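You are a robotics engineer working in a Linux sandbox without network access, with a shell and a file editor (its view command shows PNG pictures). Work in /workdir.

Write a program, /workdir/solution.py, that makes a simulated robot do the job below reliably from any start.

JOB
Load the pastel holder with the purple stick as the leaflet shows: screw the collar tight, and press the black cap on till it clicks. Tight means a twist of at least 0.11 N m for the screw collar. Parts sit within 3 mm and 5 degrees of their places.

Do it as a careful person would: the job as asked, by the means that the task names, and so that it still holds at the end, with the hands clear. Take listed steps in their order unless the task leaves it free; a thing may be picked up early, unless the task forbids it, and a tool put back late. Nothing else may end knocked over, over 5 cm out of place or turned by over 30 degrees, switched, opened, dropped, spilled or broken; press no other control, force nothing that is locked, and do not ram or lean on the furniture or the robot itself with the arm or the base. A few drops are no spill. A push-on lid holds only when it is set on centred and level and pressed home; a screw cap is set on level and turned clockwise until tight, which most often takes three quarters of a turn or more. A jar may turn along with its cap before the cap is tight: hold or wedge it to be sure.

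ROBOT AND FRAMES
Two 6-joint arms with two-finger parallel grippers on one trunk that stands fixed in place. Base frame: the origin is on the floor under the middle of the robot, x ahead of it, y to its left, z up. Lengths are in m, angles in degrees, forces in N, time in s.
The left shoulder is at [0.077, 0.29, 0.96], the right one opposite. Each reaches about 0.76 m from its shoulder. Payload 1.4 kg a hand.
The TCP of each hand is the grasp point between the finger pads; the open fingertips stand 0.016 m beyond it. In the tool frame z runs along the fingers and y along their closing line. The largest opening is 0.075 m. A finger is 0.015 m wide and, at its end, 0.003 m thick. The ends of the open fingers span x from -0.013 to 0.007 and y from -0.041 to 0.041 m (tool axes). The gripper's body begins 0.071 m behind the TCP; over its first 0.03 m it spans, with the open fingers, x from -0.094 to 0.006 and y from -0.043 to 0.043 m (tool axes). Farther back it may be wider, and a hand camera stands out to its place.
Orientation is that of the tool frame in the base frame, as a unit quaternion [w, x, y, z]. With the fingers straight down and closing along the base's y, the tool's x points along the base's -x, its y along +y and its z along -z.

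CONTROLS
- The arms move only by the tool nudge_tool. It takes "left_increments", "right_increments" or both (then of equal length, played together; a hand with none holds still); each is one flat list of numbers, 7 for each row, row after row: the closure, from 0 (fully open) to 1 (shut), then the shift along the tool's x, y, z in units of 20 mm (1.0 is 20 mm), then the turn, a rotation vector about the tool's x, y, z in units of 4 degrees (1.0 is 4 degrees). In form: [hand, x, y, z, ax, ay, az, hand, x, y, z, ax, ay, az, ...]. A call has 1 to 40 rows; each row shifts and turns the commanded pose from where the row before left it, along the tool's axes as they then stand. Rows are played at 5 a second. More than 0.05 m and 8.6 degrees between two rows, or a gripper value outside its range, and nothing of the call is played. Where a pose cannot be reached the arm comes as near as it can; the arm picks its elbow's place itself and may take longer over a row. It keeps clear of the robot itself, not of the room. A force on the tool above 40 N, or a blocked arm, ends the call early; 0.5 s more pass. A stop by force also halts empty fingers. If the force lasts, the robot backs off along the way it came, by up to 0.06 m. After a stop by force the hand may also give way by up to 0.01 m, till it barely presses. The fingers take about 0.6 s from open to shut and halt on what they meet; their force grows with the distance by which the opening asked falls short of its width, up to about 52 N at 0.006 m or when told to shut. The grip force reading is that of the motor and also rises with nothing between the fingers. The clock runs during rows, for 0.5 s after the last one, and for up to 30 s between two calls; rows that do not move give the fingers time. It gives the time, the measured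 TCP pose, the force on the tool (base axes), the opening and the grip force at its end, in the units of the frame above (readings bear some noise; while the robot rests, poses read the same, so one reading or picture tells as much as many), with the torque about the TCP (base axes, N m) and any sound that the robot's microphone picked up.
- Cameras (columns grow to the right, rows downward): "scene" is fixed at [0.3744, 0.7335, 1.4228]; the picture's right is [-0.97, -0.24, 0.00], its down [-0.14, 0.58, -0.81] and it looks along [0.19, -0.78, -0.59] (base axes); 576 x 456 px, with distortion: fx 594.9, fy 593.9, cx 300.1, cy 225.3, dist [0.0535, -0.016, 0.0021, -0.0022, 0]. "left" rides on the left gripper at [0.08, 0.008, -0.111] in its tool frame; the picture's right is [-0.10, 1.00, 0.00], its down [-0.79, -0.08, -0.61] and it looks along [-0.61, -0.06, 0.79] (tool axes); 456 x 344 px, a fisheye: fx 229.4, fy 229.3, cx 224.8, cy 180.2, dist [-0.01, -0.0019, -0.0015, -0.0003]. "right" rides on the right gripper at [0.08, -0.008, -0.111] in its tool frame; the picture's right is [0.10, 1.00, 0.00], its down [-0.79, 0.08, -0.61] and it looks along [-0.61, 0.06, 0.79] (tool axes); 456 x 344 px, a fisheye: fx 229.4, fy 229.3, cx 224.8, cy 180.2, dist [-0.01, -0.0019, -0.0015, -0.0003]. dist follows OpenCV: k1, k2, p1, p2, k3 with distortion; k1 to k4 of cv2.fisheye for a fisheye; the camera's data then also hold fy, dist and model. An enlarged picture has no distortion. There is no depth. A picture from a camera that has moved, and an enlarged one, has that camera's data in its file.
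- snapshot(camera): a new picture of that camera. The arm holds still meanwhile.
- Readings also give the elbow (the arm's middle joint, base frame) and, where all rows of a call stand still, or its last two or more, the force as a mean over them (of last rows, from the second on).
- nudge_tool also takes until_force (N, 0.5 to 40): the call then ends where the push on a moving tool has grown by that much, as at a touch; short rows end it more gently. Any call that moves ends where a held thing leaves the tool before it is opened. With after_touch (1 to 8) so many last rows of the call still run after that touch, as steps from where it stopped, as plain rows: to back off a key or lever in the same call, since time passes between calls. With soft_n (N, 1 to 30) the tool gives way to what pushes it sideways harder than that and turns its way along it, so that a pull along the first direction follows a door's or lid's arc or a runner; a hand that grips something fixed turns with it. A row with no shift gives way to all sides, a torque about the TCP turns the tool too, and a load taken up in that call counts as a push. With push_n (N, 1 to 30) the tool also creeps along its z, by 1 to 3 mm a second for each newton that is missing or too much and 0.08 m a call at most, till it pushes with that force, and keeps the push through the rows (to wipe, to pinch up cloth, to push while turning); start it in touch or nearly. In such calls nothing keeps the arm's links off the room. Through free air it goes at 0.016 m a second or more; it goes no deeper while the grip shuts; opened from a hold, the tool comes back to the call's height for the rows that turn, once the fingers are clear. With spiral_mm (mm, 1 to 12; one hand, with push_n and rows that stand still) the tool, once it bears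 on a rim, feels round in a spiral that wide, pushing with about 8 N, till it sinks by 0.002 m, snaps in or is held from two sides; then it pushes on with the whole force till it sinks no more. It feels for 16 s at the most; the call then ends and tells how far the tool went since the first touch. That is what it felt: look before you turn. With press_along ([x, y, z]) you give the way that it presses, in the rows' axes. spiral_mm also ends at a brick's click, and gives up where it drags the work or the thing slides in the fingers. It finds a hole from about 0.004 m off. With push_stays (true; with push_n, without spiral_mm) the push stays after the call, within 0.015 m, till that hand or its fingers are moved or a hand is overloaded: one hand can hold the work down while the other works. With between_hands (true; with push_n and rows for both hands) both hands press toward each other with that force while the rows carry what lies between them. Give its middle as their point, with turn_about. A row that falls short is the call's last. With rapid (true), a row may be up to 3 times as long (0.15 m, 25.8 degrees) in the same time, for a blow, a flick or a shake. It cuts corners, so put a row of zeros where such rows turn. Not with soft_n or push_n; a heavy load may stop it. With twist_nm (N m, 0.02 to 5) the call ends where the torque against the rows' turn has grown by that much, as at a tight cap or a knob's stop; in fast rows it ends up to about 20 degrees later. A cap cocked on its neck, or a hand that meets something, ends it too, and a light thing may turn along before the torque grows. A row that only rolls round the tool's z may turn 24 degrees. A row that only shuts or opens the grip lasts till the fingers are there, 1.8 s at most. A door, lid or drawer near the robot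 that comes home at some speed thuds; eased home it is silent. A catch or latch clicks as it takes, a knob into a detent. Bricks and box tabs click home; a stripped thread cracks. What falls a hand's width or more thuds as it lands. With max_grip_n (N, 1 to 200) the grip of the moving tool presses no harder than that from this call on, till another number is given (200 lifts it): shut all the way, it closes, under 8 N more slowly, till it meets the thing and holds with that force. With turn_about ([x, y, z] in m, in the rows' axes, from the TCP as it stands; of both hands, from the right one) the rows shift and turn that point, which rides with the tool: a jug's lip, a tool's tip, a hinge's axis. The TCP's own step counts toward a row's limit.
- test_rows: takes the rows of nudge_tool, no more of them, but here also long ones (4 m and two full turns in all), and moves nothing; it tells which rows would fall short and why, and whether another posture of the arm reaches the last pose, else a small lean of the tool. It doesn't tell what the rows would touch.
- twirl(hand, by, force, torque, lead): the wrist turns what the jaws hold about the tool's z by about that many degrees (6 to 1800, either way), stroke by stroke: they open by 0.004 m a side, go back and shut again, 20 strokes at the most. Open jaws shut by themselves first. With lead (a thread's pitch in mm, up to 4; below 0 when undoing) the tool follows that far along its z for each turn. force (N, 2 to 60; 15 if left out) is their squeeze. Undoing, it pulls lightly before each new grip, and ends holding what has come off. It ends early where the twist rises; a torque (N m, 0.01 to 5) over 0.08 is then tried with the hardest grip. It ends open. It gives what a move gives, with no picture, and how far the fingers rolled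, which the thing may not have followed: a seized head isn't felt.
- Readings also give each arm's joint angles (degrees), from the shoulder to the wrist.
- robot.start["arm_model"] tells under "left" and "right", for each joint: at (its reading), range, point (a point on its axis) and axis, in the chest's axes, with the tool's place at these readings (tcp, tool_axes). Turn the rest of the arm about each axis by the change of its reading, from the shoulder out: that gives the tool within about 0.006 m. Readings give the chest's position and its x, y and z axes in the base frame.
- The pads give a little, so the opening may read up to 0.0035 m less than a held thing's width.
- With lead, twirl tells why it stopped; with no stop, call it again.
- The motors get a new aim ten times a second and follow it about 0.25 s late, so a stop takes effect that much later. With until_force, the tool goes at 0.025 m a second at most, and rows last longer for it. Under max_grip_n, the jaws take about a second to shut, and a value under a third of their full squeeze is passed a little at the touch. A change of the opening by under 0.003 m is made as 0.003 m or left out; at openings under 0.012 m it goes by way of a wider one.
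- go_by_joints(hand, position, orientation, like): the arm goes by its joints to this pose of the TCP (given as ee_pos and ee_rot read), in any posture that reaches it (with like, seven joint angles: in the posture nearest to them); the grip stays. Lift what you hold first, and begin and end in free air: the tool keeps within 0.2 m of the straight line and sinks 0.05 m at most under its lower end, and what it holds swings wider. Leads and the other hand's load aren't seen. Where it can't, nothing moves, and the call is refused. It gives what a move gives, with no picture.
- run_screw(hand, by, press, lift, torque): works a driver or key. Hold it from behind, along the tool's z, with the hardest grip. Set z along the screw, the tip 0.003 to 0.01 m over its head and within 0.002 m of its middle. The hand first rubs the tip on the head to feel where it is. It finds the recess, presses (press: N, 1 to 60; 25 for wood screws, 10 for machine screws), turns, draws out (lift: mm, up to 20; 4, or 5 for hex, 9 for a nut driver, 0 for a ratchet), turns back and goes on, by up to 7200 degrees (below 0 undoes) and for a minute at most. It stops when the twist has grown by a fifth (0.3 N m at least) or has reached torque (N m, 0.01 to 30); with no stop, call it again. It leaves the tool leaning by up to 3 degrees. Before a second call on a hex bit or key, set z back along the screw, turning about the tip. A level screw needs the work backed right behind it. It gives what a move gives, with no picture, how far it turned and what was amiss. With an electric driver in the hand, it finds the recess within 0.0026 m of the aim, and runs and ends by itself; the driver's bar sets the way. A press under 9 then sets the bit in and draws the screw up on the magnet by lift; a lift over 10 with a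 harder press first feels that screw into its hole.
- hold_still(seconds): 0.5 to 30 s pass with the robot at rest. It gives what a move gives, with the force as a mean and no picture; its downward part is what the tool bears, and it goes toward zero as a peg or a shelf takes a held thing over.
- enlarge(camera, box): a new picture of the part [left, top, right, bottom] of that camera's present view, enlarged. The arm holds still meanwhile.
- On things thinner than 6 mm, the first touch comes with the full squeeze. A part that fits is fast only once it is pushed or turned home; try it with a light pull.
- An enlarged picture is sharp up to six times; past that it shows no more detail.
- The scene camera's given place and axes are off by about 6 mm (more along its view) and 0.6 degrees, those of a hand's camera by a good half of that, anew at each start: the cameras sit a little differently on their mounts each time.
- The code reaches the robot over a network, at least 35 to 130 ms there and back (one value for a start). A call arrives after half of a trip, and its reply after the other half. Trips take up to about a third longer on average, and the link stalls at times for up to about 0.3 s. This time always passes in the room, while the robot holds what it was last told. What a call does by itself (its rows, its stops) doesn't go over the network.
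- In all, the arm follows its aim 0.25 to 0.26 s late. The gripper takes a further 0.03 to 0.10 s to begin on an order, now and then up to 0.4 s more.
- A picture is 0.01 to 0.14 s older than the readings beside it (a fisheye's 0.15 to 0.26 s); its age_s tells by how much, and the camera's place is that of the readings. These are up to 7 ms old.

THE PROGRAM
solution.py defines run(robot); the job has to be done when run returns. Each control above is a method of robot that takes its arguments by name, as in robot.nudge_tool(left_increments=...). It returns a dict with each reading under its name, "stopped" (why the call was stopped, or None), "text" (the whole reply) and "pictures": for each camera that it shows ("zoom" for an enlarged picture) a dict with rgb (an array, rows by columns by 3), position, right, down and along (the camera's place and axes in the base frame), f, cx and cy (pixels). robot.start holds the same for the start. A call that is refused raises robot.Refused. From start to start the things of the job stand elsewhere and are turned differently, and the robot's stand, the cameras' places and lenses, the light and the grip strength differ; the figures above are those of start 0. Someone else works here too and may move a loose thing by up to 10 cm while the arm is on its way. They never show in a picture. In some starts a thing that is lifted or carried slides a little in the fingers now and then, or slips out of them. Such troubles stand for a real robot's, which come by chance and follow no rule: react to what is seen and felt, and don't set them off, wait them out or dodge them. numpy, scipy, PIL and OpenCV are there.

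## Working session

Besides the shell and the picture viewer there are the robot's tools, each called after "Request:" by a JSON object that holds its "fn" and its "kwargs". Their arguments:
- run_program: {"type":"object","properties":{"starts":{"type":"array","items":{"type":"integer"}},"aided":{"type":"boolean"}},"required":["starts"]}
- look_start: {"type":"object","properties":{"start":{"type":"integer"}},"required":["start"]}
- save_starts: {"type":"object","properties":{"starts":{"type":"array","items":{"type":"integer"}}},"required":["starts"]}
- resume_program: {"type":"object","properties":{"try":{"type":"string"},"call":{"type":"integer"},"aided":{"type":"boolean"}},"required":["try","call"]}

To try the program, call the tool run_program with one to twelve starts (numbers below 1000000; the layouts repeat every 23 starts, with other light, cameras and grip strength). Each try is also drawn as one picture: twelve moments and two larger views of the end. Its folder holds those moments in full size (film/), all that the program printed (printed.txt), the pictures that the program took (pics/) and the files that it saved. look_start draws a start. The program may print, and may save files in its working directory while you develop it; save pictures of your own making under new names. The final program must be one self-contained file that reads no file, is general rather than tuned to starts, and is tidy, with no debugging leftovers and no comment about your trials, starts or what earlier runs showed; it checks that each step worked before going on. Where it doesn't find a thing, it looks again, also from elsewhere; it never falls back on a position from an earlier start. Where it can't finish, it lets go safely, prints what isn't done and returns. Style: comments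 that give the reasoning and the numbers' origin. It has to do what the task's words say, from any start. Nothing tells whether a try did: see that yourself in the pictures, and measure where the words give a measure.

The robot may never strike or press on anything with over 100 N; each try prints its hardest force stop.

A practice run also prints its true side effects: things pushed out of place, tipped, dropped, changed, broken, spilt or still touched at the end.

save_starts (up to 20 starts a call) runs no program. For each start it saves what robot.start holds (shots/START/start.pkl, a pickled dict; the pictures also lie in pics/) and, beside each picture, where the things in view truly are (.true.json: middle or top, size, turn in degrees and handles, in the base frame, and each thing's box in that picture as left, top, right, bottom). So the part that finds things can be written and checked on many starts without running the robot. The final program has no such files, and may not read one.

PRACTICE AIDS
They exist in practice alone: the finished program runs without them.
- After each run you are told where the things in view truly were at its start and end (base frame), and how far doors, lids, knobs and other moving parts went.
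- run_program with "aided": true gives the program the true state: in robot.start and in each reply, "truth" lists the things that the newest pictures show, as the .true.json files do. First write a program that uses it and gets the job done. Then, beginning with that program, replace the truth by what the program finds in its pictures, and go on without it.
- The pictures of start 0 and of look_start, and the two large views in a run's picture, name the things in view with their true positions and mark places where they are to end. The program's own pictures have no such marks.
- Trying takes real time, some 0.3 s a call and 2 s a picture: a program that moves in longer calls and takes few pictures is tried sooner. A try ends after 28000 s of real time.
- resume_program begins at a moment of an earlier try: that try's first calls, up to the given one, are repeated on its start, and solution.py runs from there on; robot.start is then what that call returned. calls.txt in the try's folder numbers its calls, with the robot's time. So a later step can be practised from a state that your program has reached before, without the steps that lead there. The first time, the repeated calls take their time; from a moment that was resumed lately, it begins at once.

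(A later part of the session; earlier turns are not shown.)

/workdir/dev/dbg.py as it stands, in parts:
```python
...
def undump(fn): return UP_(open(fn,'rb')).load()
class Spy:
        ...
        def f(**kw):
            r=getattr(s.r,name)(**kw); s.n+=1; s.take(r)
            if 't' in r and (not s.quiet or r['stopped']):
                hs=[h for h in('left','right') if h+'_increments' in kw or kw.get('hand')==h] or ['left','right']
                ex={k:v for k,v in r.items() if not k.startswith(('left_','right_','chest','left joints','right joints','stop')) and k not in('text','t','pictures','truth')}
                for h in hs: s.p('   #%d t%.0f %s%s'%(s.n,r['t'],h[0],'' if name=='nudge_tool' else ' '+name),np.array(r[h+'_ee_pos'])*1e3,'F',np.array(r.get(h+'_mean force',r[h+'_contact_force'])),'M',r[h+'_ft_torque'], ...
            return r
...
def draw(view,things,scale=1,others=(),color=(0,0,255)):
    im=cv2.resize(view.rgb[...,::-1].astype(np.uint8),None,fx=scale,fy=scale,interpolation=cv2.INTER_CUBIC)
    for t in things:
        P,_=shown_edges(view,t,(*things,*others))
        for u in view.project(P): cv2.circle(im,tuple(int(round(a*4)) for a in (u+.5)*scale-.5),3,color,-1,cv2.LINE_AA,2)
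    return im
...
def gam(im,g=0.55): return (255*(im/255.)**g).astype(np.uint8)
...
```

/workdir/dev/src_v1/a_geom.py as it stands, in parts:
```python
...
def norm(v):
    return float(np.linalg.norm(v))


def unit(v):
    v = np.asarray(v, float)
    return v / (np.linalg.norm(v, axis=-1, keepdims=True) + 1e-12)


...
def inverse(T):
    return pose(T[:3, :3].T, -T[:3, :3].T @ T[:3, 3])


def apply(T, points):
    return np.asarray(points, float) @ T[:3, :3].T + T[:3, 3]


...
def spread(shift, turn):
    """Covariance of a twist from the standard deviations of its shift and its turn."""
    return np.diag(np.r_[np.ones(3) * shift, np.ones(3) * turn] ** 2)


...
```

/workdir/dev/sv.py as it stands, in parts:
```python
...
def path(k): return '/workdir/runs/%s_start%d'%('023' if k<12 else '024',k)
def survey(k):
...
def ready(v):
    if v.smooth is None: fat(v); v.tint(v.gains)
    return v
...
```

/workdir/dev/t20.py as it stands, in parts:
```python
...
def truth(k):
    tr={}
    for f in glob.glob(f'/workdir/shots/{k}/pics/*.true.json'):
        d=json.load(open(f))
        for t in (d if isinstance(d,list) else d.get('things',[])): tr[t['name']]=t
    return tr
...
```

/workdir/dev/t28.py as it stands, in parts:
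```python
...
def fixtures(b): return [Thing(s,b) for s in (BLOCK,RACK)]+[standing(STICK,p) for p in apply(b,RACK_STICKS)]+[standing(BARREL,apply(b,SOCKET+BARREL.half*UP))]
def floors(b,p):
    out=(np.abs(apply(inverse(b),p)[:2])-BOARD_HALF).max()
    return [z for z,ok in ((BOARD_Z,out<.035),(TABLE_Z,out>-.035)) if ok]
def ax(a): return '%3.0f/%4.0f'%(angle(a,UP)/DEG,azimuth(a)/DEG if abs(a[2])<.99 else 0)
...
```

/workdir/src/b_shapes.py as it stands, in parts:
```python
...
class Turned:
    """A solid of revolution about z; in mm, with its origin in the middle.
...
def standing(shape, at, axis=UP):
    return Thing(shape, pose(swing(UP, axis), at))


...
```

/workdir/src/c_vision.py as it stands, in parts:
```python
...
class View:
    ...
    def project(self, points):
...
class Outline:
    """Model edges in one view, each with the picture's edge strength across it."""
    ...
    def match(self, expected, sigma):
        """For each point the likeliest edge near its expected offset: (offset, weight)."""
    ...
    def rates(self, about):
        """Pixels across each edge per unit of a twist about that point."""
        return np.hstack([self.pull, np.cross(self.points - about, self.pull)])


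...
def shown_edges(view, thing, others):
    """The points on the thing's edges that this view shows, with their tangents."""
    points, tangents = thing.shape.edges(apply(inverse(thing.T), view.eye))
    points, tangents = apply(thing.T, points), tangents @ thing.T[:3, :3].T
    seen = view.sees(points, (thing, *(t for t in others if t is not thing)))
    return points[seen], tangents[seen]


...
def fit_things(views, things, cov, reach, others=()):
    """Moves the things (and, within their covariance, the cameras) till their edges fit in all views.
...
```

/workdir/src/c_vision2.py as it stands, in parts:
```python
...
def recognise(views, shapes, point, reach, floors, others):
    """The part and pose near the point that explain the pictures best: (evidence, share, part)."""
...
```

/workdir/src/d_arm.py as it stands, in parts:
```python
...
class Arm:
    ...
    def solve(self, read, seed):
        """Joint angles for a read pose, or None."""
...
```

```bash
cd /workdir; cat solution.py; cat dev/dbg.py dev/aid.py dev/sv.py dev/t28.py dev/t26.py dev/t20.py
```

```text
import sys; sys.path.insert(0,'/workdir/dev')
from aid import *
SURVEY = [((-0.04, 0.12), 0, 0.30, 62), ((0.03, 0.03), -40, 0.30, 45), ((0.04, 0.14), 15, 0.26, 38)]
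def run(robot):
    spy=Spy(robot); j=Job(spy); g=j.rig; out=[]
    try:
        score,g.board=find_board(g.lens('scene')); spy.p('board',score,fmt(g.board))
        slab=Thing(box((-200,130),(-400,400),(-8,55)),g.board); f=j.fixtures; j.fixtures=lambda: f()+[slab]
        def zooms(cam,tag,shapes):
            for s in shapes:
                t=spy.truth.get(NAMES[s])
                if not t: continue
                p=np.array(t['centre'])+g.board[:3,3]-np.r_[spy.truth['loading board']['centre'][:2],BOARD_Z]
                if g.lens(cam).sees(p[None])[0]: out.append((tag,s,slim(g.look_at(cam,p,0.085)),dict(spy.truth)))
        first=dict(spy.truth)
        for arm in j.arms.values():
            j.park(j.other(arm)); spy.p('mount',g.calibrate_mount(arm.hand))
            for k,((x,y),heading,distance,dip) in enumerate(SURVEY):
                spot=viewpoint(arm,apply(g.board,[x,y*arm.side,0]),j.things()+j.other(arm).solids(),heading*arm.side*DEG,distance,dip*DEG)
                j.travel(arm,spot); v=g.look(arm.hand); raw=slim(v); T=v.T.copy()
                n=g.calibrate(v,f()[1:]+list(j.stack().values())); spy.p('cal',n,twist_between(T,v.T)[:3]*1e3,twist_between(T,v.T)[3:]/DEG*10)
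                tag=arm.hand[0]+str(k); out.append((tag,'raw',raw,None)); out.append((tag,None,slim(v),dict(spy.truth)))
                zooms(arm.hand,tag,(COLLET,COLLAR,CAP) if arm.side<0 or k==1 else (STICK,) if k==0 else ())
        j.park(arm)
        v=g.look('scene'); raw=slim(v); spy.p('cal',g.calibrate(v,f()[1:]+list(j.stack().values()))); out.append(('s','raw',raw,None)); out.append(('s',None,slim(v),dict(spy.truth)))
        zooms('scene','s',(COLLET,COLLAR,CAP))
        j.fixtures=None; del j.fixtures
        ck(j,'surveyed')
    except Exception: spy.p(traceback.format_exc())
    dump((g.board,out),'survey.pkl')
"""dev harness: concatenates src/*.py, logs calls, checkpoints"""
import glob,pickle,sys,time,os,numpy as np,cv2,copy,types,traceback
def load(src='/workdir/src'):
    m=types.ModuleType('sol'); sys.modules['sol']=m
    code=''.join(open(f).read()+'\n\n' for f in sorted(glob.glob(src+'/*.py')))
    fn='/tmp/sol_cat_%d.py'%os.getuid(); open(fn,'w').write(code)
    exec(compile(code,fn,'exec'),m.__dict__); return m
S=load(); globals().update({k:v for k,v in S.__dict__.items() if not k.startswith('__')})
np.set_printoptions(precision=1,suppress=True,linewidth=220)
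SHAPES=['BARREL','COLLET','STICK','COLLAR','CAP','BOARD','BLOCK','RACK','LEAFLET','FINGER_TIP','FINGER_ROOT','FOREARM']
NAMES={BARREL:'holder barrel',COLLET:'collet',STICK:'purple pastel stick',COLLAR:'screw collar',CAP:'holder cap'}
class PK(pickle.Pickler):
    def persistent_id(s,o):
        if isinstance(o,(Convex,Turned)):
            for n in SHAPES:
                if o is getattr(S,n): return n
            for i,h in enumerate(S.HAND):
                if o is h: return i
        if isinstance(o,Spy): return 'spy'
class UP_(pickle.Unpickler):
    def persistent_load(s,n): return None if n=='spy' else S.HAND[n] if isinstance(n,int) else getattr(S,n)
def dump(o,fn):
    with open(fn,'wb') as f: PK(f).dump(o)
def undump(fn): return UP_(open(fn,'rb')).load()
class Spy:
    def __init__(s,robot,n=0):
        s.r=robot; s.start=robot.start; s.Refused=robot.Refused; s.n=n; s.f=open('log.txt','w'); s.truth={}; s.take(robot.start); s.quiet=False; s.k=0; s.t0=time.time()
    def take(s,r):
        for t in r.get('truth') or []: s.truth[t['name']]=t
    def p(s,*a): print(*a,file=s.f); s.f.flush()
    def __getattr__(s,name):
        def f(**kw):
            r=getattr(s.r,name)(**kw); s.n+=1; s.take(r)
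            if 't' in r and (not s.quiet or r['stopped']):
                hs=[h for h in('left','right') if h+'_increments' in kw or kw.get('hand')==h] or ['left','right']
                ex={k:v for k,v in r.items() if not k.startswith(('left_','right_','chest','left joints','right joints','stop')) and k not in('text','t','pictures','truth')}
                for h in hs: s.p('   #%d t%.0f %s%s'%(s.n,r['t'],h[0],'' if name=='nudge_tool' else ' '+name),np.array(r[h+'_ee_pos'])*1e3,'F',np.array(r.get(h+'_mean force',r[h+'_contact_force'])),'M',r[h+'_ft_torque'],'op %.0f/%.0f'%(r[h+'_opening']*1e3,r[h+'_grasp_force']),('STOP '+r['stopped']) if r['stopped'] else '',ex or '')
            return r
        return f
    def show(s,*names):
        s.p('   TRUE',*['%s %s y%d t%d |'%(n.split()[-1],np.array(t['centre'])*1e3,t['yaw'],t['tilt']) for n,t in s.truth.items() if any(k in n for k in names)])
def draw(view,things,scale=1,others=(),color=(0,0,255)):
    im=cv2.resize(view.rgb[...,::-1].astype(np.uint8),None,fx=scale,fy=scale,interpolation=cv2.INTER_CUBIC)
    for t in things:
        P,_=shown_edges(view,t,(*things,*others))
        for u in view.project(P): cv2.circle(im,tuple(int(round(a*4)) for a in (u+.5)*scale-.5),3,color,-1,cv2.LINE_AA,2)
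    return im
def wire(view,things,im=None,color=(0,255,255),scale=1):
    if im is None: im=cv2.resize(view.rgb[...,::-1].astype(np.uint8),None,fx=scale,fy=scale,interpolation=cv2.INTER_CUBIC)
    for t in things:
        if not hasattr(t.shape,'corners'): continue
        C=t.shape.corners; on=np.abs(C@t.shape.planes[:,:3].T+t.shape.planes[:,3])<2e-5
        for i in range(len(C)):
            for j in range(i):
                if (on[i]&on[j]).sum()>=2:
                    u=(view.project(apply(t.T,np.linspace(C[i],C[j],8)))+.5)*scale-.5
                    if np.abs(u).max()<5000: cv2.polylines(im,[np.round(u*4).astype(np.int32)],False,color,1,cv2.LINE_AA,2)
    return im
def gam(im,g=0.55): return (255*(im/255.)**g).astype(np.uint8)
def last(): return sorted(glob.glob('/workdir/runs/*'))[-1]
def true_thing(t,shape):
    ax=np.cos(t['tilt']*DEG)*UP+np.sin(t['tilt']*DEG)*level(t['yaw']*DEG)
    return standing(shape,np.array(t['centre']),ax)
def slim(view):
    v=copy.copy(view); v.rgb=v.rgb.astype(np.uint8); v.smooth=None; v.__dict__.pop('cache',None); return v
def fat(v):
    v.rgb=v.rgb.astype(np.float32); v.smooth=cv2.GaussianBlur(v.rgb,(0,0),0.7 if v.model else 1.0); return v
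def fmt(x):
    if isinstance(x,Thing): return '%s%s%s'%(x.shape.name.split()[-1],x.at*1e3,x.axis*100)
    if isinstance(x,Turned): return x.name
    if isinstance(x,Arm): return x.hand
    if isinstance(x,(float,np.floating)): return '%.4f'%x
    if isinstance(x,np.ndarray): return ('T%s z%s x%s'%(x[:3,3]*1e3,x[:3,2]*100,x[:3,0]*100)) if x.shape==(4,4) else str(x*1e3) if x.size<8 else 'arr'
    if isinstance(x,(list,tuple)): return '('+', '.join(fmt(y) for y in x)+')'
    if isinstance(x,dict): return fmt(list(x.values()))
    if isinstance(x,View): return 'view'
    return str(x)
def trace(spy,cls,names,after=None):
    for n in names:
        if not hasattr(cls,n): continue
        def mk(n,f):
            def g(self,*a,**k):
                if cls is S.Job: spy.p('>',n,*[fmt(x) for x in a],'#%d'%spy.n)
                t=time.process_time(); r=f(self,*a,**k); spy.p('<' if cls is S.Job else '  <',n,fmt(r),'cpu %.1f'%(time.process_time()-t))
                if after and n in after: after[n](self)
                return r
            return g
        setattr(cls,n,mk(n,getattr(cls,n)))
def hook_fits(spy,save=True):
    f=S.fit_things
    def g(views,things,cov,reach,others=(),**kw):
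        big=len(things)>1
        if big and save: spy.k+=1; dump(([slim(v) for v in views],things,cov,reach,others,dict(spy.truth)),'fit%03d.pkl'%spy.k)
        r=f(views,things,cov,reach,others,**kw)
        if big:
            if save: cv2.imwrite('fit%03d.jpg'%spy.k,np.hstack([cv2.resize(draw(v,things),(560,560)) for v in views]))
            spy.p('  FIT',spy.k,r*100)
            for t in things:
                u=spy.truth.get(NAMES[t.shape]); spy.p('       ',fmt(t),*(['true',np.array(u['centre'])*1e3,u['tilt']] if u else []))
        return r
    S.fit_things=g
def ck(j,name,**extra):
    spy=j.rig.robot; dump((spy.n,j,extra),'ck_%s.pkl'%name); spy.p('CHECKPOINT',name,'call',spy.n)
def unck(robot,fn):
    n,j,extra=undump('/workdir/runs/'+fn); spy=Spy(robot,n) if robot else None; j.rig.robot=spy
    return spy,j
from dbg import *
def aid(spy):
    def find(s,shape):
        s.rig.look('scene')
        if shape not in s.loose or norm(s.loose[shape].at-np.array(spy.truth[NAMES[shape]]['centre']))>0.012:
            s.loose[shape]=true_thing(spy.truth[NAMES[shape]],shape)
        return s.loose[shape]
    def confirm(s,arm,part):
        s.orient(arm); view=s.rig.look_at(arm.hand,part.at,0.075); view.cov=EXACT
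        best=None
        for flip in ((1,-1) if abs(part.axis[2])<0.5 else (1,)):
            t=standing(part.shape,part.at,part.axis*flip)
            sh=S.fit_things([view],[t],np.diag(np.r_[4*MM,4*MM,2*MM,[2*DEG]*3]**2),0.01,s.things(part.shape))[0]
            n=len(shown_edges(view,t,s.things(part.shape))[0]); spy.p('  confirm',flip,sh,n,fmt(t))
            if best is None or (sh-0.3)*n>best[0]: best=(sh-0.3)*n,t,sh
        spy.k+=1; cv2.imwrite('fit%03d.jpg'%spy.k,draw(view,[best[1]])); spy.show(NAMES[part.shape])
        if best[2]<0.35: s.loose.pop(part.shape); return None
        s.loose[part.shape]=best[1]; return best[1]
    S.Job.find=find; S.Job.confirm=confirm
    def shown(s): s.rig.look('scene'); spy.show('collet','purple','collar','cap','barrel','board')
    trace(spy,S.Job,['fit','plan','take','lay','insert','screw','tighten','sweep','press_cap'],{k:shown for k in('insert','screw','tighten','lay','press_cap')})
    trace(spy,S.Arm,['aim','sink']); hook_fits(spy)
def aided_job(robot):
    spy=Spy(robot); aid(spy); j=Job(spy); g=j.rig
    tr=spy.truth
    c=tr['loading board']['centre']; g.board=pose(np.eye(3),[c[0],c[1],BOARD_Z]); B=apply(g.board,SOCKET)
    j.loose={s:true_thing(tr[n],s) for s,n in NAMES.items() if s is not BARREL and n in tr}
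    for h in ('left','right'):
        a=g.arms[h]; hd=azimuth(B-a.base)
        spy.p('mount',g.calibrate_mount(h),a.errors.x[-6:-3]*1e3)
        for k,(back,z,dh,lean) in enumerate([(0.2,0.95,-hd,5),(0.15,0.92,-0.4*a.side,20),(0.12,0.90,0.2*a.side,35)]):
            j.travel(a,pose(tool_axes(hd+dh,lean*DEG),flat(B)-back*level(hd)+z*UP))
            v=g.look(h); T=v.T.copy(); spy.p('cal',g.calibrate(v),twist_between(T,v.T)[:3]*1e3,twist_between(T,v.T)[3:]/DEG*10)
        j.park(a)
    return spy,j
from dbg import *
def path(k): return '/workdir/runs/%s_start%d'%('023' if k<12 else '024',k)
def survey(k):
    fn='/tmp/sv%d.pkl'%k
    if not os.path.exists(fn):
        board,out=undump(path(k)+'/survey.pkl'); tr={}
        for o in out[::-1]: tr.update(o[3] or {})
        _,j=unck(None,path(k)[14:]+'/ck_surveyed.pkl'); th=[x for x in j.things()[1:] if x.shape is not LEAFLET]
        off=board[:3,3]-np.r_[tr['loading board']['centre'][:2],BOARD_Z]
        whole={}; gains={}; zooms={}; old={t:v.T for t,s,v,_ in out if s is None}
        for t,s,v,_ in out:
            if s=='raw':
                fat(v); gains[t]=white_balance(v); v.tint(gains[t])
                doubt = np.sqrt(np.trace(v.cov[3:, 3:]) + np.trace(v.cov[:3, :3]) / 0.3 ** 2) * v.focal[0]
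                info,n=locate_camera(v,lambda eye: board_edges(board,eye),wood_step,np.geomspace(np.clip(2*doubt,4,40),3,4),th)
                v.cov=np.linalg.inv(np.linalg.inv(v.cov)+info); v.gains=gains[t]; v.tint(1/v.gains); v.rgb=np.round(v.rgb); whole[t]=slim(v)
            elif s is not None:
                w=whole[t]; D=w.T@inverse(w.given)@v.given@inverse(v.T); v.T=D@v.T; v.screens=[x.moved(D) if t!='s' else x for x in v.screens]; v.gains=gains[t]; zooms[t,s]=v
        at={s:np.array(tr[n]['centre'])+off for s,n in NAMES.items()}
        dump((board,whole,zooms,at,tr),fn)
    board,whole,zooms,at,tr=undump(fn)
    for v in whole.values(): ready(v)
    return board,whole,zooms,at,tr
def ready(v):
    if v.smooth is None: fat(v); v.tint(v.gains)
    return v
def up(v): return np.clip(v.rgb[::-1,::-1,::-1] if v.camera!='scene' else v.rgb[...,::-1],0,255).astype(np.uint8)
from sv import *
def fixtures(b): return [Thing(s,b) for s in (BLOCK,RACK)]+[standing(STICK,p) for p in apply(b,RACK_STICKS)]+[standing(BARREL,apply(b,SOCKET+BARREL.half*UP))]
def floors(b,p):
    out=(np.abs(apply(inverse(b),p)[:2])-BOARD_HALF).max()
    return [z for z,ok in ((BOARD_Z,out<.035),(TABLE_Z,out>-.035)) if ok]
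def ax(a): return '%3.0f/%4.0f'%(angle(a,UP)/DEG,azimuth(a)/DEG if abs(a[2])<.99 else 0)
if __name__=='__main__':
  rng=np.random.default_rng(0)
  for k in map(int,sys.argv[1:]):
    b,w,z,at,tr=survey(k); th=fixtures(b)
    for shape in (COLLET,COLLAR,CAP):
        s='%2d %-6s t%2d'%(k,shape.name,tr[NAMES[shape]]['tilt']); t=time.time()
        for pair in (('l1','r0'),('r1','r2'),('l1','r2')):
            V=[copy.copy(ready(z[c,shape])) for c in pair if (c,shape) in z]
            if not V: continue
            for v in V: v.cov=spread(1*MM,.1*DEG)
            p=at[shape]+np.r_[rng.normal(0,.006,2),0]
            F=recognise(V,[CAP] if shape is CAP else [COLLET,COLLAR],p,.022,floors(b,p),th)
            e,sh,part=F[0]; alt=[f[0] for f in F if f[2].shape is not part.shape or angle(f[2].axis,part.axis)>25*DEG]
            s+=' | %d%s e%4.0f/%4.0f sh%2.0f d%4.1f %s'%(len(V),' ' if part.shape is shape else 'X',e,alt[0] if alt else -99,sh*100,norm(part.at-at[shape])*1e3,ax(part.axis))
        print(s,'%.1fs'%(time.time()-t),flush=True)
from sv import *
def fixtures(b): return [Thing(s,b) for s in (BLOCK,RACK)]+[standing(STICK,p) for p in apply(b,RACK_STICKS)]+[standing(BARREL,apply(b,SOCKET+BARREL.half*UP))]
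for k in map(int,sys.argv[1:]) if sys.argv[1:] else range(23):
    b,w,z,at,tr=survey(k); t=time.time(); th=fixtures(b); V=list(w.values())
    sc,L=find_border(V,b,th,paper,.09,.3); se,E=find_border(V,b,th,mat,-.3,-.115); off=at[BARREL]-tr['holder barrel']['centre']
    s='%2d E %.2f %.0f %.0f L %.2f'%(k,se,apply(inverse(b),E[:3,3])[0]*1e3,azimuth(E[:3,0])/DEG,sc)
    u=tr.get('holder leaflet')
    if 0: s+=' %s yaw %.0f/%.0f'%(apply(inverse(L),u['centre']+off)[:2]*1e3,azimuth(L[:3,0])/DEG,u['yaw']+90)
    P=grid(TABLE_X,TABLE_Y,BOARD_Z+.009); loc=apply(inverse(b),P); leaf=Thing(LEAFLET,L)
    where=lambda P:(np.abs(apply(inverse(b),P)[...,1])<.36)&(apply(inverse(E),P)[...,0]>.005)&(apply(inverse(L),P)[...,0]<-.004)
    t1=time.time()
    for shape in (STICK,CAP,COLLET):
        B=blobs(V,shape,th,where); s+=' |'
        for sc,p in B[:5 if shape is COLLET else 2]:
            d={q:norm((p-at[q])[:2]) for q in at}; q=min(d,key=d.get)
            s+=' %s%2.0f'%('%s(%.0f)'%({STICK:'S',CAP:'C',COLLET:'e',COLLAR:'A',BARREL:'b'}[q],d[q]*1e3) if d[q]<.025 else 'x'+('[%.0f,%.0f]'%tuple(apply(inverse(b),p)[:2]*100) if shape is COLLET else ''),sc*100)
    print(s,'%.1f %.1fs'%(t1-t,time.time()-t1),flush=True)
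import sys; sys.path.insert(0,'/workdir/dev')
from dbg import *
import json
class R:
    def __init__(s,k): s.start=pickle.load(open(f'/workdir/shots/{k}/start.pkl','rb'))
def truth(k):
    tr={}
    for f in glob.glob(f'/workdir/shots/{k}/pics/*.true.json'):
        d=json.load(open(f))
        for t in (d if isinstance(d,list) else d.get('things',[])): tr[t['name']]=t
    return tr
if __name__=='__main__':
  for k in map(int,sys.argv[1:]):
    j=Job(R(k)); tr=truth(k); c=tr['loading board']['centre']; j.rig.board=pose(np.eye(3),[c[0],c[1],BOARD_Z])
    j.loose={s:true_thing(tr[n],s) for s,n in NAMES.items() if s is not BARREL}
    out=f'{k}: '
    for shape in (COLLET,STICK,COLLAR,CAP):
        p=j.loose[shape]
        for flip in ((1,-1) if abs(p.axis[2])<.5 else (1,)):
            t=time.time()
            try:
                arm,g1,g2,rest=j.plan(standing(shape,p.at,p.axis*flip))
                lean=np.degrees(np.arctan2(g1[2,0]*-1,-g1[2,2]))
                out+='%s %s%+.0f%s (%.0fs) '%(shape.name[-6:],arm.hand[0],lean,' RELAY' if rest else '',time.time()-t)
            except Trouble as e: out+='%s FAIL '%shape.name[-6:]
        del j.loose[shape]; j.seated[shape]=SEATS[shape]
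        if shape is COLLAR:
            for L,m in (([35,45],115),([30,35,40],40)):
                a,l,f,e=j.sweep(np.radians(L),m*DEG); out+='[%s %.0f %.0f..%.0f] '%(a.hand[0],l/DEG,f/DEG,e/DEG)
    print(out,flush=True)
```

View /workdir/start0/pics/000_scene.png

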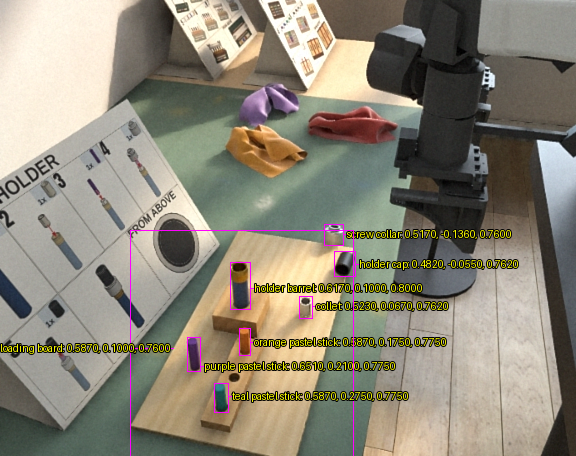

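```bash
cd /workdir; cat > dev/t30.py <<'E'
from t20 import *
for k in range(23):
    tr=truth(k); c=np.array(tr['loading board']['centre']); s='%2d B(%.0f,%.0f)'%(k,c[0]*1e3,c[1]*1e3)
    for n in ('collet','purple pastel stick','screw collar','holder cap'):
        t=tr[n]; d=(np.array(t['centre'])-c)*1e3
        s+=' %s(%.0f,%.0f,%.1f t%d)'%(n.split()[-1][:6],d[0],d[1],t['centre'][2]*1e3,t['tilt'])
    u=tr.get('holder leaflet')
    if u: s+=' L(%.0f,%.0f y%d)'%(*((np.array(u['centre'])-c)[:2]*1e3),u['yaw']+90)
    print(s)
print(set(n for k in range(23) for n in truth(k)))
print(truth(3)['collet'],truth(3)['holder cap'],truth(3)['screw collar'],truth(3)['purple pastel stick'],truth(3)['holder barrel'])
E
cd dev; python t30.py
```

```text
 0 B(587,100) collet(-64,-33,762.0 t0) stick(64,110,775.0 t0) collar(-70,-236,760.0 t16) cap(-105,-155,762.0 t90)
 1 B(437,100) collet(-47,-139,762.0 t0) stick(51,188,775.0 t0) collar(-93,-42,763.0 t0) cap(-17,-249,754.0 t90)
 2 B(487,-50) collet(-47,-246,754.0 t0) stick(-38,159,775.0 t0) collar(-72,-137,763.0 t0) cap(21,-209,762.0 t90)
 3 B(487,50) collet(-12,-78,762.0 t0) stick(-96,125,775.0 t0) collar(-4,-140,763.0 t0) cap(80,-164,762.0 t90)
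 4 B(487,50) collet(-20,-27,762.0 t0) stick(-50,150,775.0 t0) collar(137,-80,756.0 t90) cap(-94,-60,762.0 t90)
 5 B(487,0) collet(-81,-128,762.0 t0) stick(50,90,775.0 t0) collar(51,-64,763.0 t0) cap(-48,-82,762.0 t90)
 6 B(537,-100) collet(-89,-53,762.0 t0) stick(-37,143,775.0 t0) collar(-12,-57,763.0 t0) cap(-42,-170,762.0 t90)
 7 B(537,-100) collet(-17,-61,762.0 t0) stick(-90,154,775.0 t0) collar(-32,-10,763.0 t0) cap(-138,-81,754.0 t90)
 8 B(537,0) collet(-138,-147,750.0 t90) stick(-69,147,775.0 t0) collar(-98,-37,763.0 t0) cap(-27,-123,762.0 t90)
 9 B(487,50) collet(-25,-245,750.0 t90) stick(-66,123,775.0 t0) collar(-93,-92,763.0 t0) cap(86,-184,762.0 t90)
10 B(487,50) collet(-27,-215,762.0 t0) stick(-74,112,775.0 t0) collar(-46,-39,763.0 t0) cap(98,-147,762.0 t90)
11 B(437,-100) collet(-56,-138,762.0 t0) stick(92,109,775.0 t0) collar(20,-208,763.0 t0) cap(-92,-92,762.0 t90)
12 B(487,50) collet(96,-46,762.0 t0) stick(-43,162,775.0 t0) collar(-99,-129,763.0 t0) cap(-53,-32,762.0 t90)
13 B(487,100) collet(-32,-139,762.0 t0) stick(77,83,775.0 t0) collar(85,-163,763.0 t0) cap(-27,-275,754.0 t90)
14 B(437,50) collet(-7,-105,762.0 t0) stick(-41,108,775.0 t0) collar(-105,-181,763.0 t0) cap(109,-24,762.0 t90) L(252,10 y3)
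15 B(487,-50) collet(69,-79,762.0 t0) stick(-71,121,775.0 t0) collar(-17,-250,755.0 t0) cap(-90,-194,762.0 t90)
16 B(437,100) collet(75,-193,762.0 t0) stick(30,102,775.0 t0) collar(-68,-234,760.0 t18) cap(85,-1,762.0 t90)
17 B(487,0) collet(89,-84,762.0 t0) stick(48,207,775.0 t0) collar(-82,-228,761.0 t26) cap(-54,-149,762.0 t90)
18 B(537,-50) collet(-71,-162,762.0 t0) stick(-74,113,775.0 t0) collar(-12,-173,763.0 t0) cap(-20,-37,762.0 t90)
19 B(487,-50) collet(-1,-128,762.0 t0) stick(47,200,775.0 t0) collar(-32,-46,763.0 t0) cap(-3,-238,757.0 t103)
20 B(537,0) collet(-59,-12,762.0 t0) stick(34,211,775.0 t0) collar(19,-229,761.0 t25) cap(-48,-84,762.0 t90)
21 B(537,0) collet(16,-121,762.0 t0) stick(-29,164,775.0 t0) collar(-15,-210,763.0 t0) cap(-130,-103,754.0 t90)
22 B(487,50) collet(-18,-50,762.0 t0) stick(29,141,775.0 t0) collar(-64,-20,763.0 t0) cap(98,-122,762.0 t90)
{'holder leaflet', 'screw collar', 'holder cap', 'holder barrel', 'teal pastel stick', 'collet', 'purple pastel stick', 'orange pastel stick', 'orange duster', 'yellow painting shirt', 'red duster', 'loading board'}
{'name': 'collet', 'centre': [0.475, -0.028, 0.762], 'size': [0.02, 0.02, 0.028], 'yaw': -131.0, 'tilt': 0, 'foot_top_z': [0.748, 0.776], 'box': [173, 184, 184, 200]} {'name': 'holder cap', 'centre': [0.567, -0.114, 0.762], 'size': [0.028, 0.028, 0.036], 'yaw': -97.0, 'tilt': 90, 'foot_top_z': [0.748, 0.776]} {'name': 'screw collar', 'centre': [0.483, -0.09, 0.763], 'size': [0.034, 0.034, 0.031], 'yaw': 124.0, 'tilt': 0, 'foot_top_z': [0.748, 0.779]} {'name': 'purple pastel stick', 'centre': [0.391, 0.175, 0.775], 'size': [0.014, 0.014, 0.055], 'yaw': 81.0, 'tilt': 0, 'foot_top_z': [0.748, 0.803], 'box': [271, 136, 285, 158]} {'name': 'holder barrel', 'centre': [0.517, 0.05, 0.8], 'size': [0.026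, 0.026, 0.105], 'yaw': -90.0, 'tilt': 0, 'foot_top_z': [0.748, 0.853], 'box': [213, 203, 227, 238]}
```

```bash
cd /workdir/dev; cat > t31.py <<'E'
from sv import *
from t20 import truth
for k in range(23):
    board,out=undump(path(k)+'/survey.pkl'); t0=truth(k); s=''
    seen={}
    for tag,sh,v,tr in out:
        for n,t in (tr or {}).items():
            if n in t0:
                d=np.array(t['centre'])-t0[n]['centre']
                if norm(d)>0.003 and n not in seen: seen[n]=1; s+=' %s@%s %s'%(n,tag,d*1e3)
    if s: print(k,s)
E
python t31.py; cat > t32.py <<'E'
from t28 import *
rng=np.random.default_rng(0); ims=[]
shape={'cap':CAP,'collet':COLLET,'collar':COLLAR}[sys.argv[1]]
for k in map(int,sys.argv[2:]):
    b,w,z,at,tr=survey(k); th=fixtures(b)
    V=[copy.copy(ready(z[c,shape])) for c in ('l1','r0','r1','r2') if (c,shape) in z]
    for v in V: v.cov=spread(1*MM,.1*DEG)
    F=recognise(V,[shape],at[shape],.015,floors(b,at[shape]),th); part=F[0][2]
    fit_things(V,[part],spread(3*MM,8*DEG),0)
    print(k,[(round(f[0]),ax(f[2].axis)) for f in F],(part.at-at[shape])*1e3)
    row=[]
    for v in V:
        im=draw(v,[part]); im=gam(im,.6); u=v.project(part.at).astype(int); h=int(.028*v.focal[0]/norm(part.at-v.eye))
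        im=np.pad(im,((h,h),(h,h),(0,0)))[u[1]:u[1]+2*h,u[0]:u[0]+2*h]; row.append(cv2.resize(im,(380,380),interpolation=cv2.INTER_CUBIC)[::-1,::-1])
    ims.append(np.hstack(row+[np.zeros((380,380,3),np.uint8)]*(4-len(row))))
cv2.imwrite('out/m.png',np.vstack(ims))
E
python t32.py cap 3 5 7
```

```text
3 [(266, ' 90/ -98'), (244, ' 90/ -99'), (213, ' 90/  82'), (180, ' 88/  85'), (167, ' 94/ -94'), (159, ' 94/  77')] [ 3.  -0.7 -2.5]
5 [(311, ' 89/  35'), (309, ' 90/  35'), (217, ' 91/-145'), (188, ' 90/-145'), (186, ' 90/-145'), (-90, ' 87/  18')] [ 3.2  1.1 -6.7]
7 [(195, ' 90/ -94'), (120, ' 93/  86'), (104, ' 90/  86'), (87, ' 85/ -93'), (3, ' 76/  89'), (-1, '105/ -91')] [-0.3  0.4 -9.6]
```

View /workdir/dev/out/m.png

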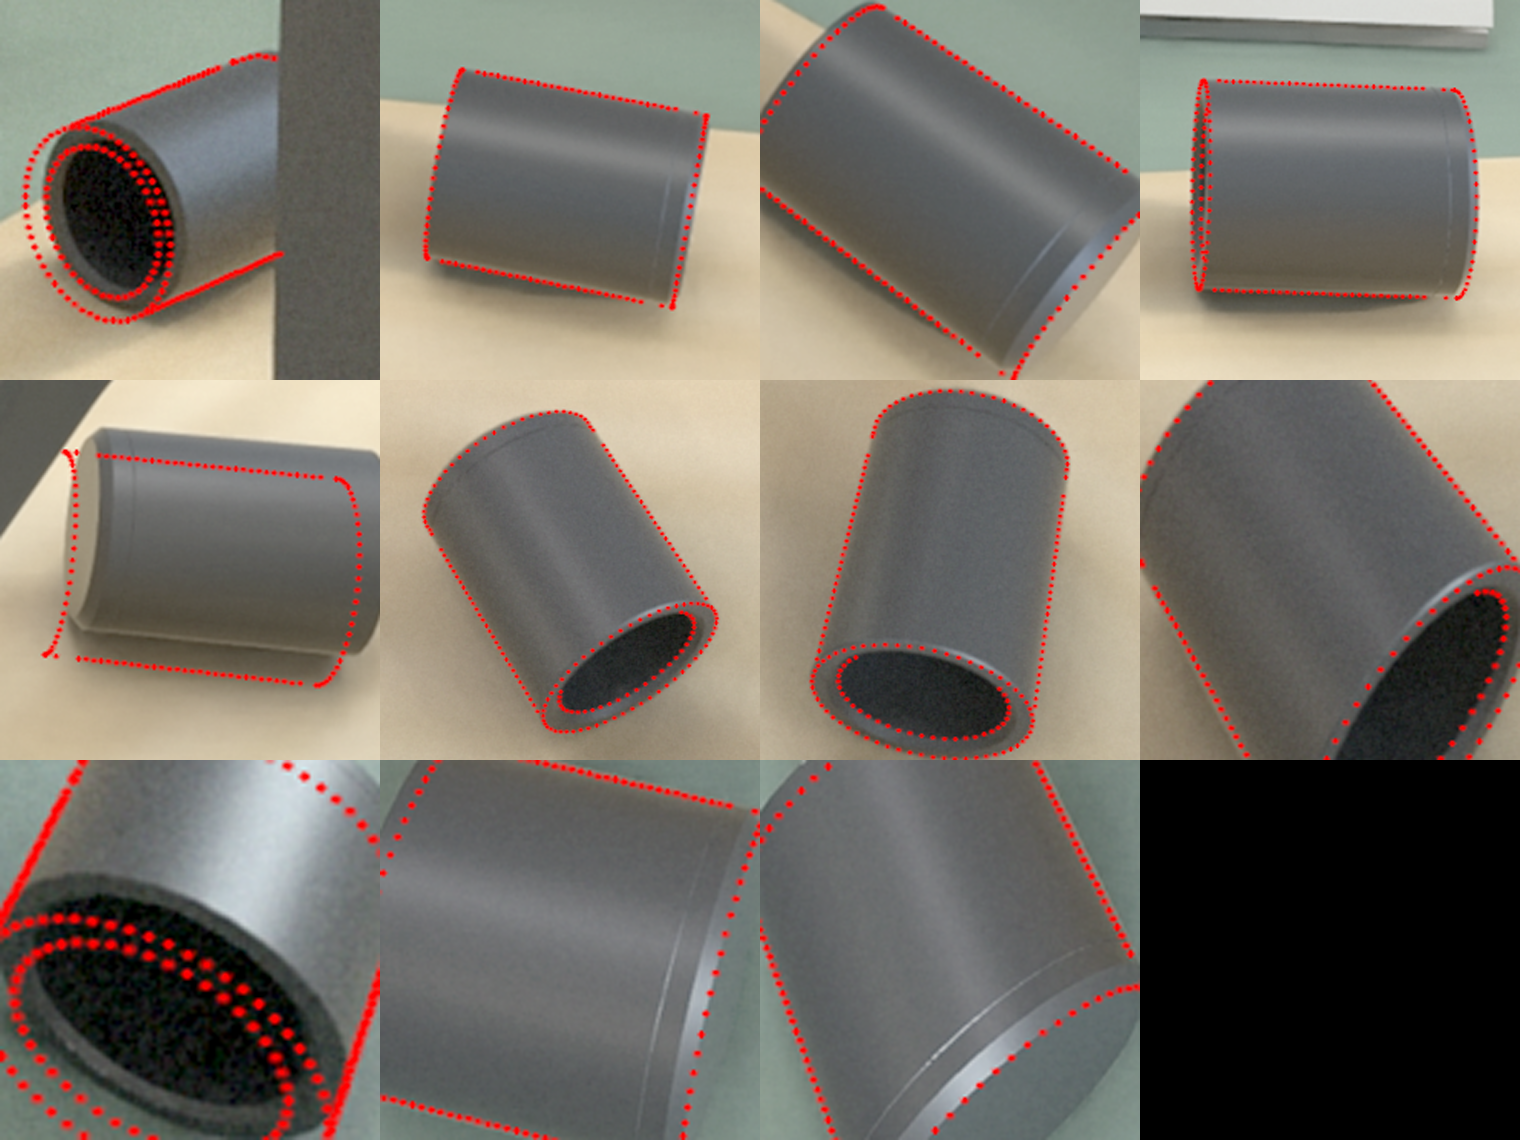

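```bash
cd /workdir/dev; cat > t33.py <<'E'
from t28 import *
MODELS={'cap':([(12, 14, -18, -17), (10.9, 14, -17, 15), (0, 14, 15, 16.7),(0,12.7,16.7,18)],[(14, -18), (10.9, -17), (14, 16.7),(12.7,18)]),
 'collet':([(0, 9.2, -14, -13.2), (0, 10, -13.2, -11), (7.5, 10, -11, 13), (8.5, 10, 13, 14)],[(10, 14), (8.5, 14), (7.5, 13), (10, -13.2)]),
 'collar':([(13.8, 17, -15.5, 4.5), (7.7, 17, 4.5, 8.5), (7.7, 10.5, 8.5, 15.5)],[(17, -15.5), (13.8, -15.5), (17, 8.5), (10.5, 8.5), (10.5, 15.5), (7.7, 15.5)]),
 'stick':([(0, 7, -27.5, 27.5)], [(7, 27.2), (7, -27.2)])}
name=sys.argv[1]; key={'cap':CAP,'collet':COLLET,'collar':COLLAR,'stick':STICK}[name]; shape=Turned(name,*MODELS[name])
nr=len(shape.rings); N=2*nr+1; H=np.zeros((N,N)); g=np.zeros(N)
for k in map(int,sys.argv[2:]):
    b,w,z,at,tr=survey(k); th=fixtures(b)
    V=[copy.copy(ready(z[c,key])) for c in ('l0','l1','r0','r1','r2') if (c,key) in z]
    if len(V)<2: continue
    for v in V: v.cov=spread(1*MM,.15*DEG)
    if tr[NAMES[key]]['tilt']==0: part=standing(shape,at[key])
    else: part=standing(shape,at[key],recognise(V,[shape],at[key],.015,[0.748],th)[0][2].axis) if at[key][2]>.76 else standing(shape,at[key],recognise(V,[shape],at[key],.015,[0.740],th)[0][2].axis)
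    for v in V: v.cov=spread(2*MM,.5*DEG)
    for _ in range(2): sh=fit_things(V,[part],np.diag(np.r_[1e-3,1e-3,.3e-3,[3*DEG]*3]**2),.006,th)
    print(k,'%.2f'%sh[0],(part.at-at[key])*1e3,ax(part.axis),end=' | ')
    if sh[0]<.5: continue
    for v in V:
        P,Tn=shown_edges(v,part,th)
        if len(P)<60: continue
        L=apply(inverse(part.T),P); r=np.hypot(L[:,0],L[:,1]); rad=unit(L*[1,1,0])@part.T[:3,:3].T
        o=Outline(v,P,Tn,6); off,wt=o.match(np.zeros(len(P)),3.); wall=np.abs(Tn@part.axis)>.9
        J=np.zeros((len(P),N)); 
        for i,(R_,h) in enumerate(shape.rings):
            m=~wall&(np.abs(r-R_)<1e-5)&(np.abs(L[:,2]-h)<1e-5); J[m,2*i]=(o.pull*rad).sum(1)[m]; J[m,2*i+1]=(o.pull@part.axis)[m]
        m=wall&(np.abs(r-shape.radius)<1e-5); J[m,-1]=(o.pull*rad).sum(1)[m]
        A=np.hstack([J,o.pull@v.T[:3,:2],o.rates(part.at)[:,3:]]); M=A.T@(A*wt[:,None]); q=A.T@(wt*off); M[N:,N:]+=np.diag(1/np.r_[.01,.01,.03,.03,.03]**2)
        K=M[:N,N:]@np.linalg.inv(M[N:,N:]); H+=M[:N,:N]-K@M[N:,:N]; g+=q[:N]-K@q[N:]
np.set_printoptions(precision=2)
x=np.linalg.solve(H+np.eye(N)/(.1e-3)**2,g)*1e3; print(); print(shape.rings*1e3+x[:-1].reshape(-1,2),'wall',shape.radius*1e3+x[-1])
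E
(python t33.py cap 1 3 5 6 7 8 10 11 12 13 15 21 > /tmp/a.txt; python t33.py stick 1 3 5 6 7 8 10 11 12 13 15 21 >> /tmp/a.txt) & python t33.py collet 1 3 5 6 7 10 11 12 13 15 21 22; python t33.py collar 1 3 5 6 7 10 11 12 13 15 21 22 4; wait; cat /tmp/a.txt
```

```text
1 0.69 [ 1.1 -0.9 -0.3]   0/   0 | 3 0.71 [ 1.6  0.8 -0.3]   1/   0 | 5 0.72 [ 0.7 -0.6 -0.3]   0/   0 | 6 0.61 [ 0.8  0.2 -0.3]   0/   0 | 7 0.73 [ 1.5  0.2 -0.2]   0/   0 | 10 0.72 [ 1.2 -1.2 -0.2]   0/   0 | 11 0.72 [ 1.2 -0.9 -0.3]   0/   0 | 12 0.73 [ 1.6  0.4 -0.1]   0/   0 | 13 0.74 [ 1.2 -0.9 -0.3]   0/   0 | 15 0.63 [ 2.3 -0.4 -0.2]   1/   0 | 21 0.70 [ 1.5  0.1 -0.2]   1/   0 | 22 0.66 [ 1.7  0.8 -0.3]   1/   0 | 
[[ 10.03  13.94]
 [  8.35  14.22]
 [  7.4   13.01]
 [  9.99 -13.29]] wall 9.98973413942603
1 0.71 [-0. -0. -0.]   0/   0 | 3 0.68 [-0.1  0.1  0. ]   1/   0 | 5 0.64 [ 0.1  0.2 -0. ]   0/   0 | 6 0.66 [ 0.1  0.1 -0. ]   0/   0 | 7 0.76 [-0.2 -0.2  0. ]   1/   0 | 10 0.67 [-0.  -0.1 -0. ]   1/   0 | 11 0.69 [ 0.1 -0.1  0. ]   0/   0 | 12 0.74 [-0.  -0.5 -0.1]   0/   0 | 13 0.71 [ 0.4 -0.8 -0. ]   1/   0 | 15 0.70 [ 0.6 -0.6 -0.1]   0/   0 | 21 0.73 [-0.1 -0.1  0. ]   0/   0 | 22 0.69 [ 0.3 -0.  -0.1]   0/   0 | 4 0.47 [-0.5 -0.1  0.1]  87/  -1 | 
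[[ 17.09 -15.35]
 [ 13.83 -15.5 ]
 [ 16.99   8.35]
 [ 10.51   8.56]
 [ 10.53  15.46]
 [  7.64  15.4 ]] wall 17.085688886513996
1 0.67 [ 1.  -1.3 -0.2]  91/ 166 | 3 0.78 [ 1.4 -1.2 -0.1]  90/ -99 | 5 0.71 [ 1.1 -0.  -0.3]  90/  35 | 6 0.68 [ 0.8 -1.  -0.2]  91/-162 | 7 0.65 [-0.1 -1.  -0.3]  89/ -94 | 8 0.72 [ 1.  -0.8 -0.3]  89/ -30 | 10 0.52 [ 3.2 -1.2 -0.3]  91/ 169 | 11 0.66 [ 0.1 -0.5 -0.2]  91/ 124 | 12 0.70 [ 0.4 -0.2 -0.2]  91/-134 | 13 0.63 [ 1.2 -1.9 -0.2]  92/ 152 | 15 0.68 [ 0.9 -1.9 -0.2]  89/ -47 | 21 0.69 [ 0.  -1.  -0.3]  91/  80 | 
[[ 13.89 -18.  ]
 [ 10.8  -17.11]
 [ 14.01  16.76]
 [ 12.56  18.23]] wall 13.897248612624198

[[  7.   27.2]
 [  7.  -27.2]] wall 7.0
```

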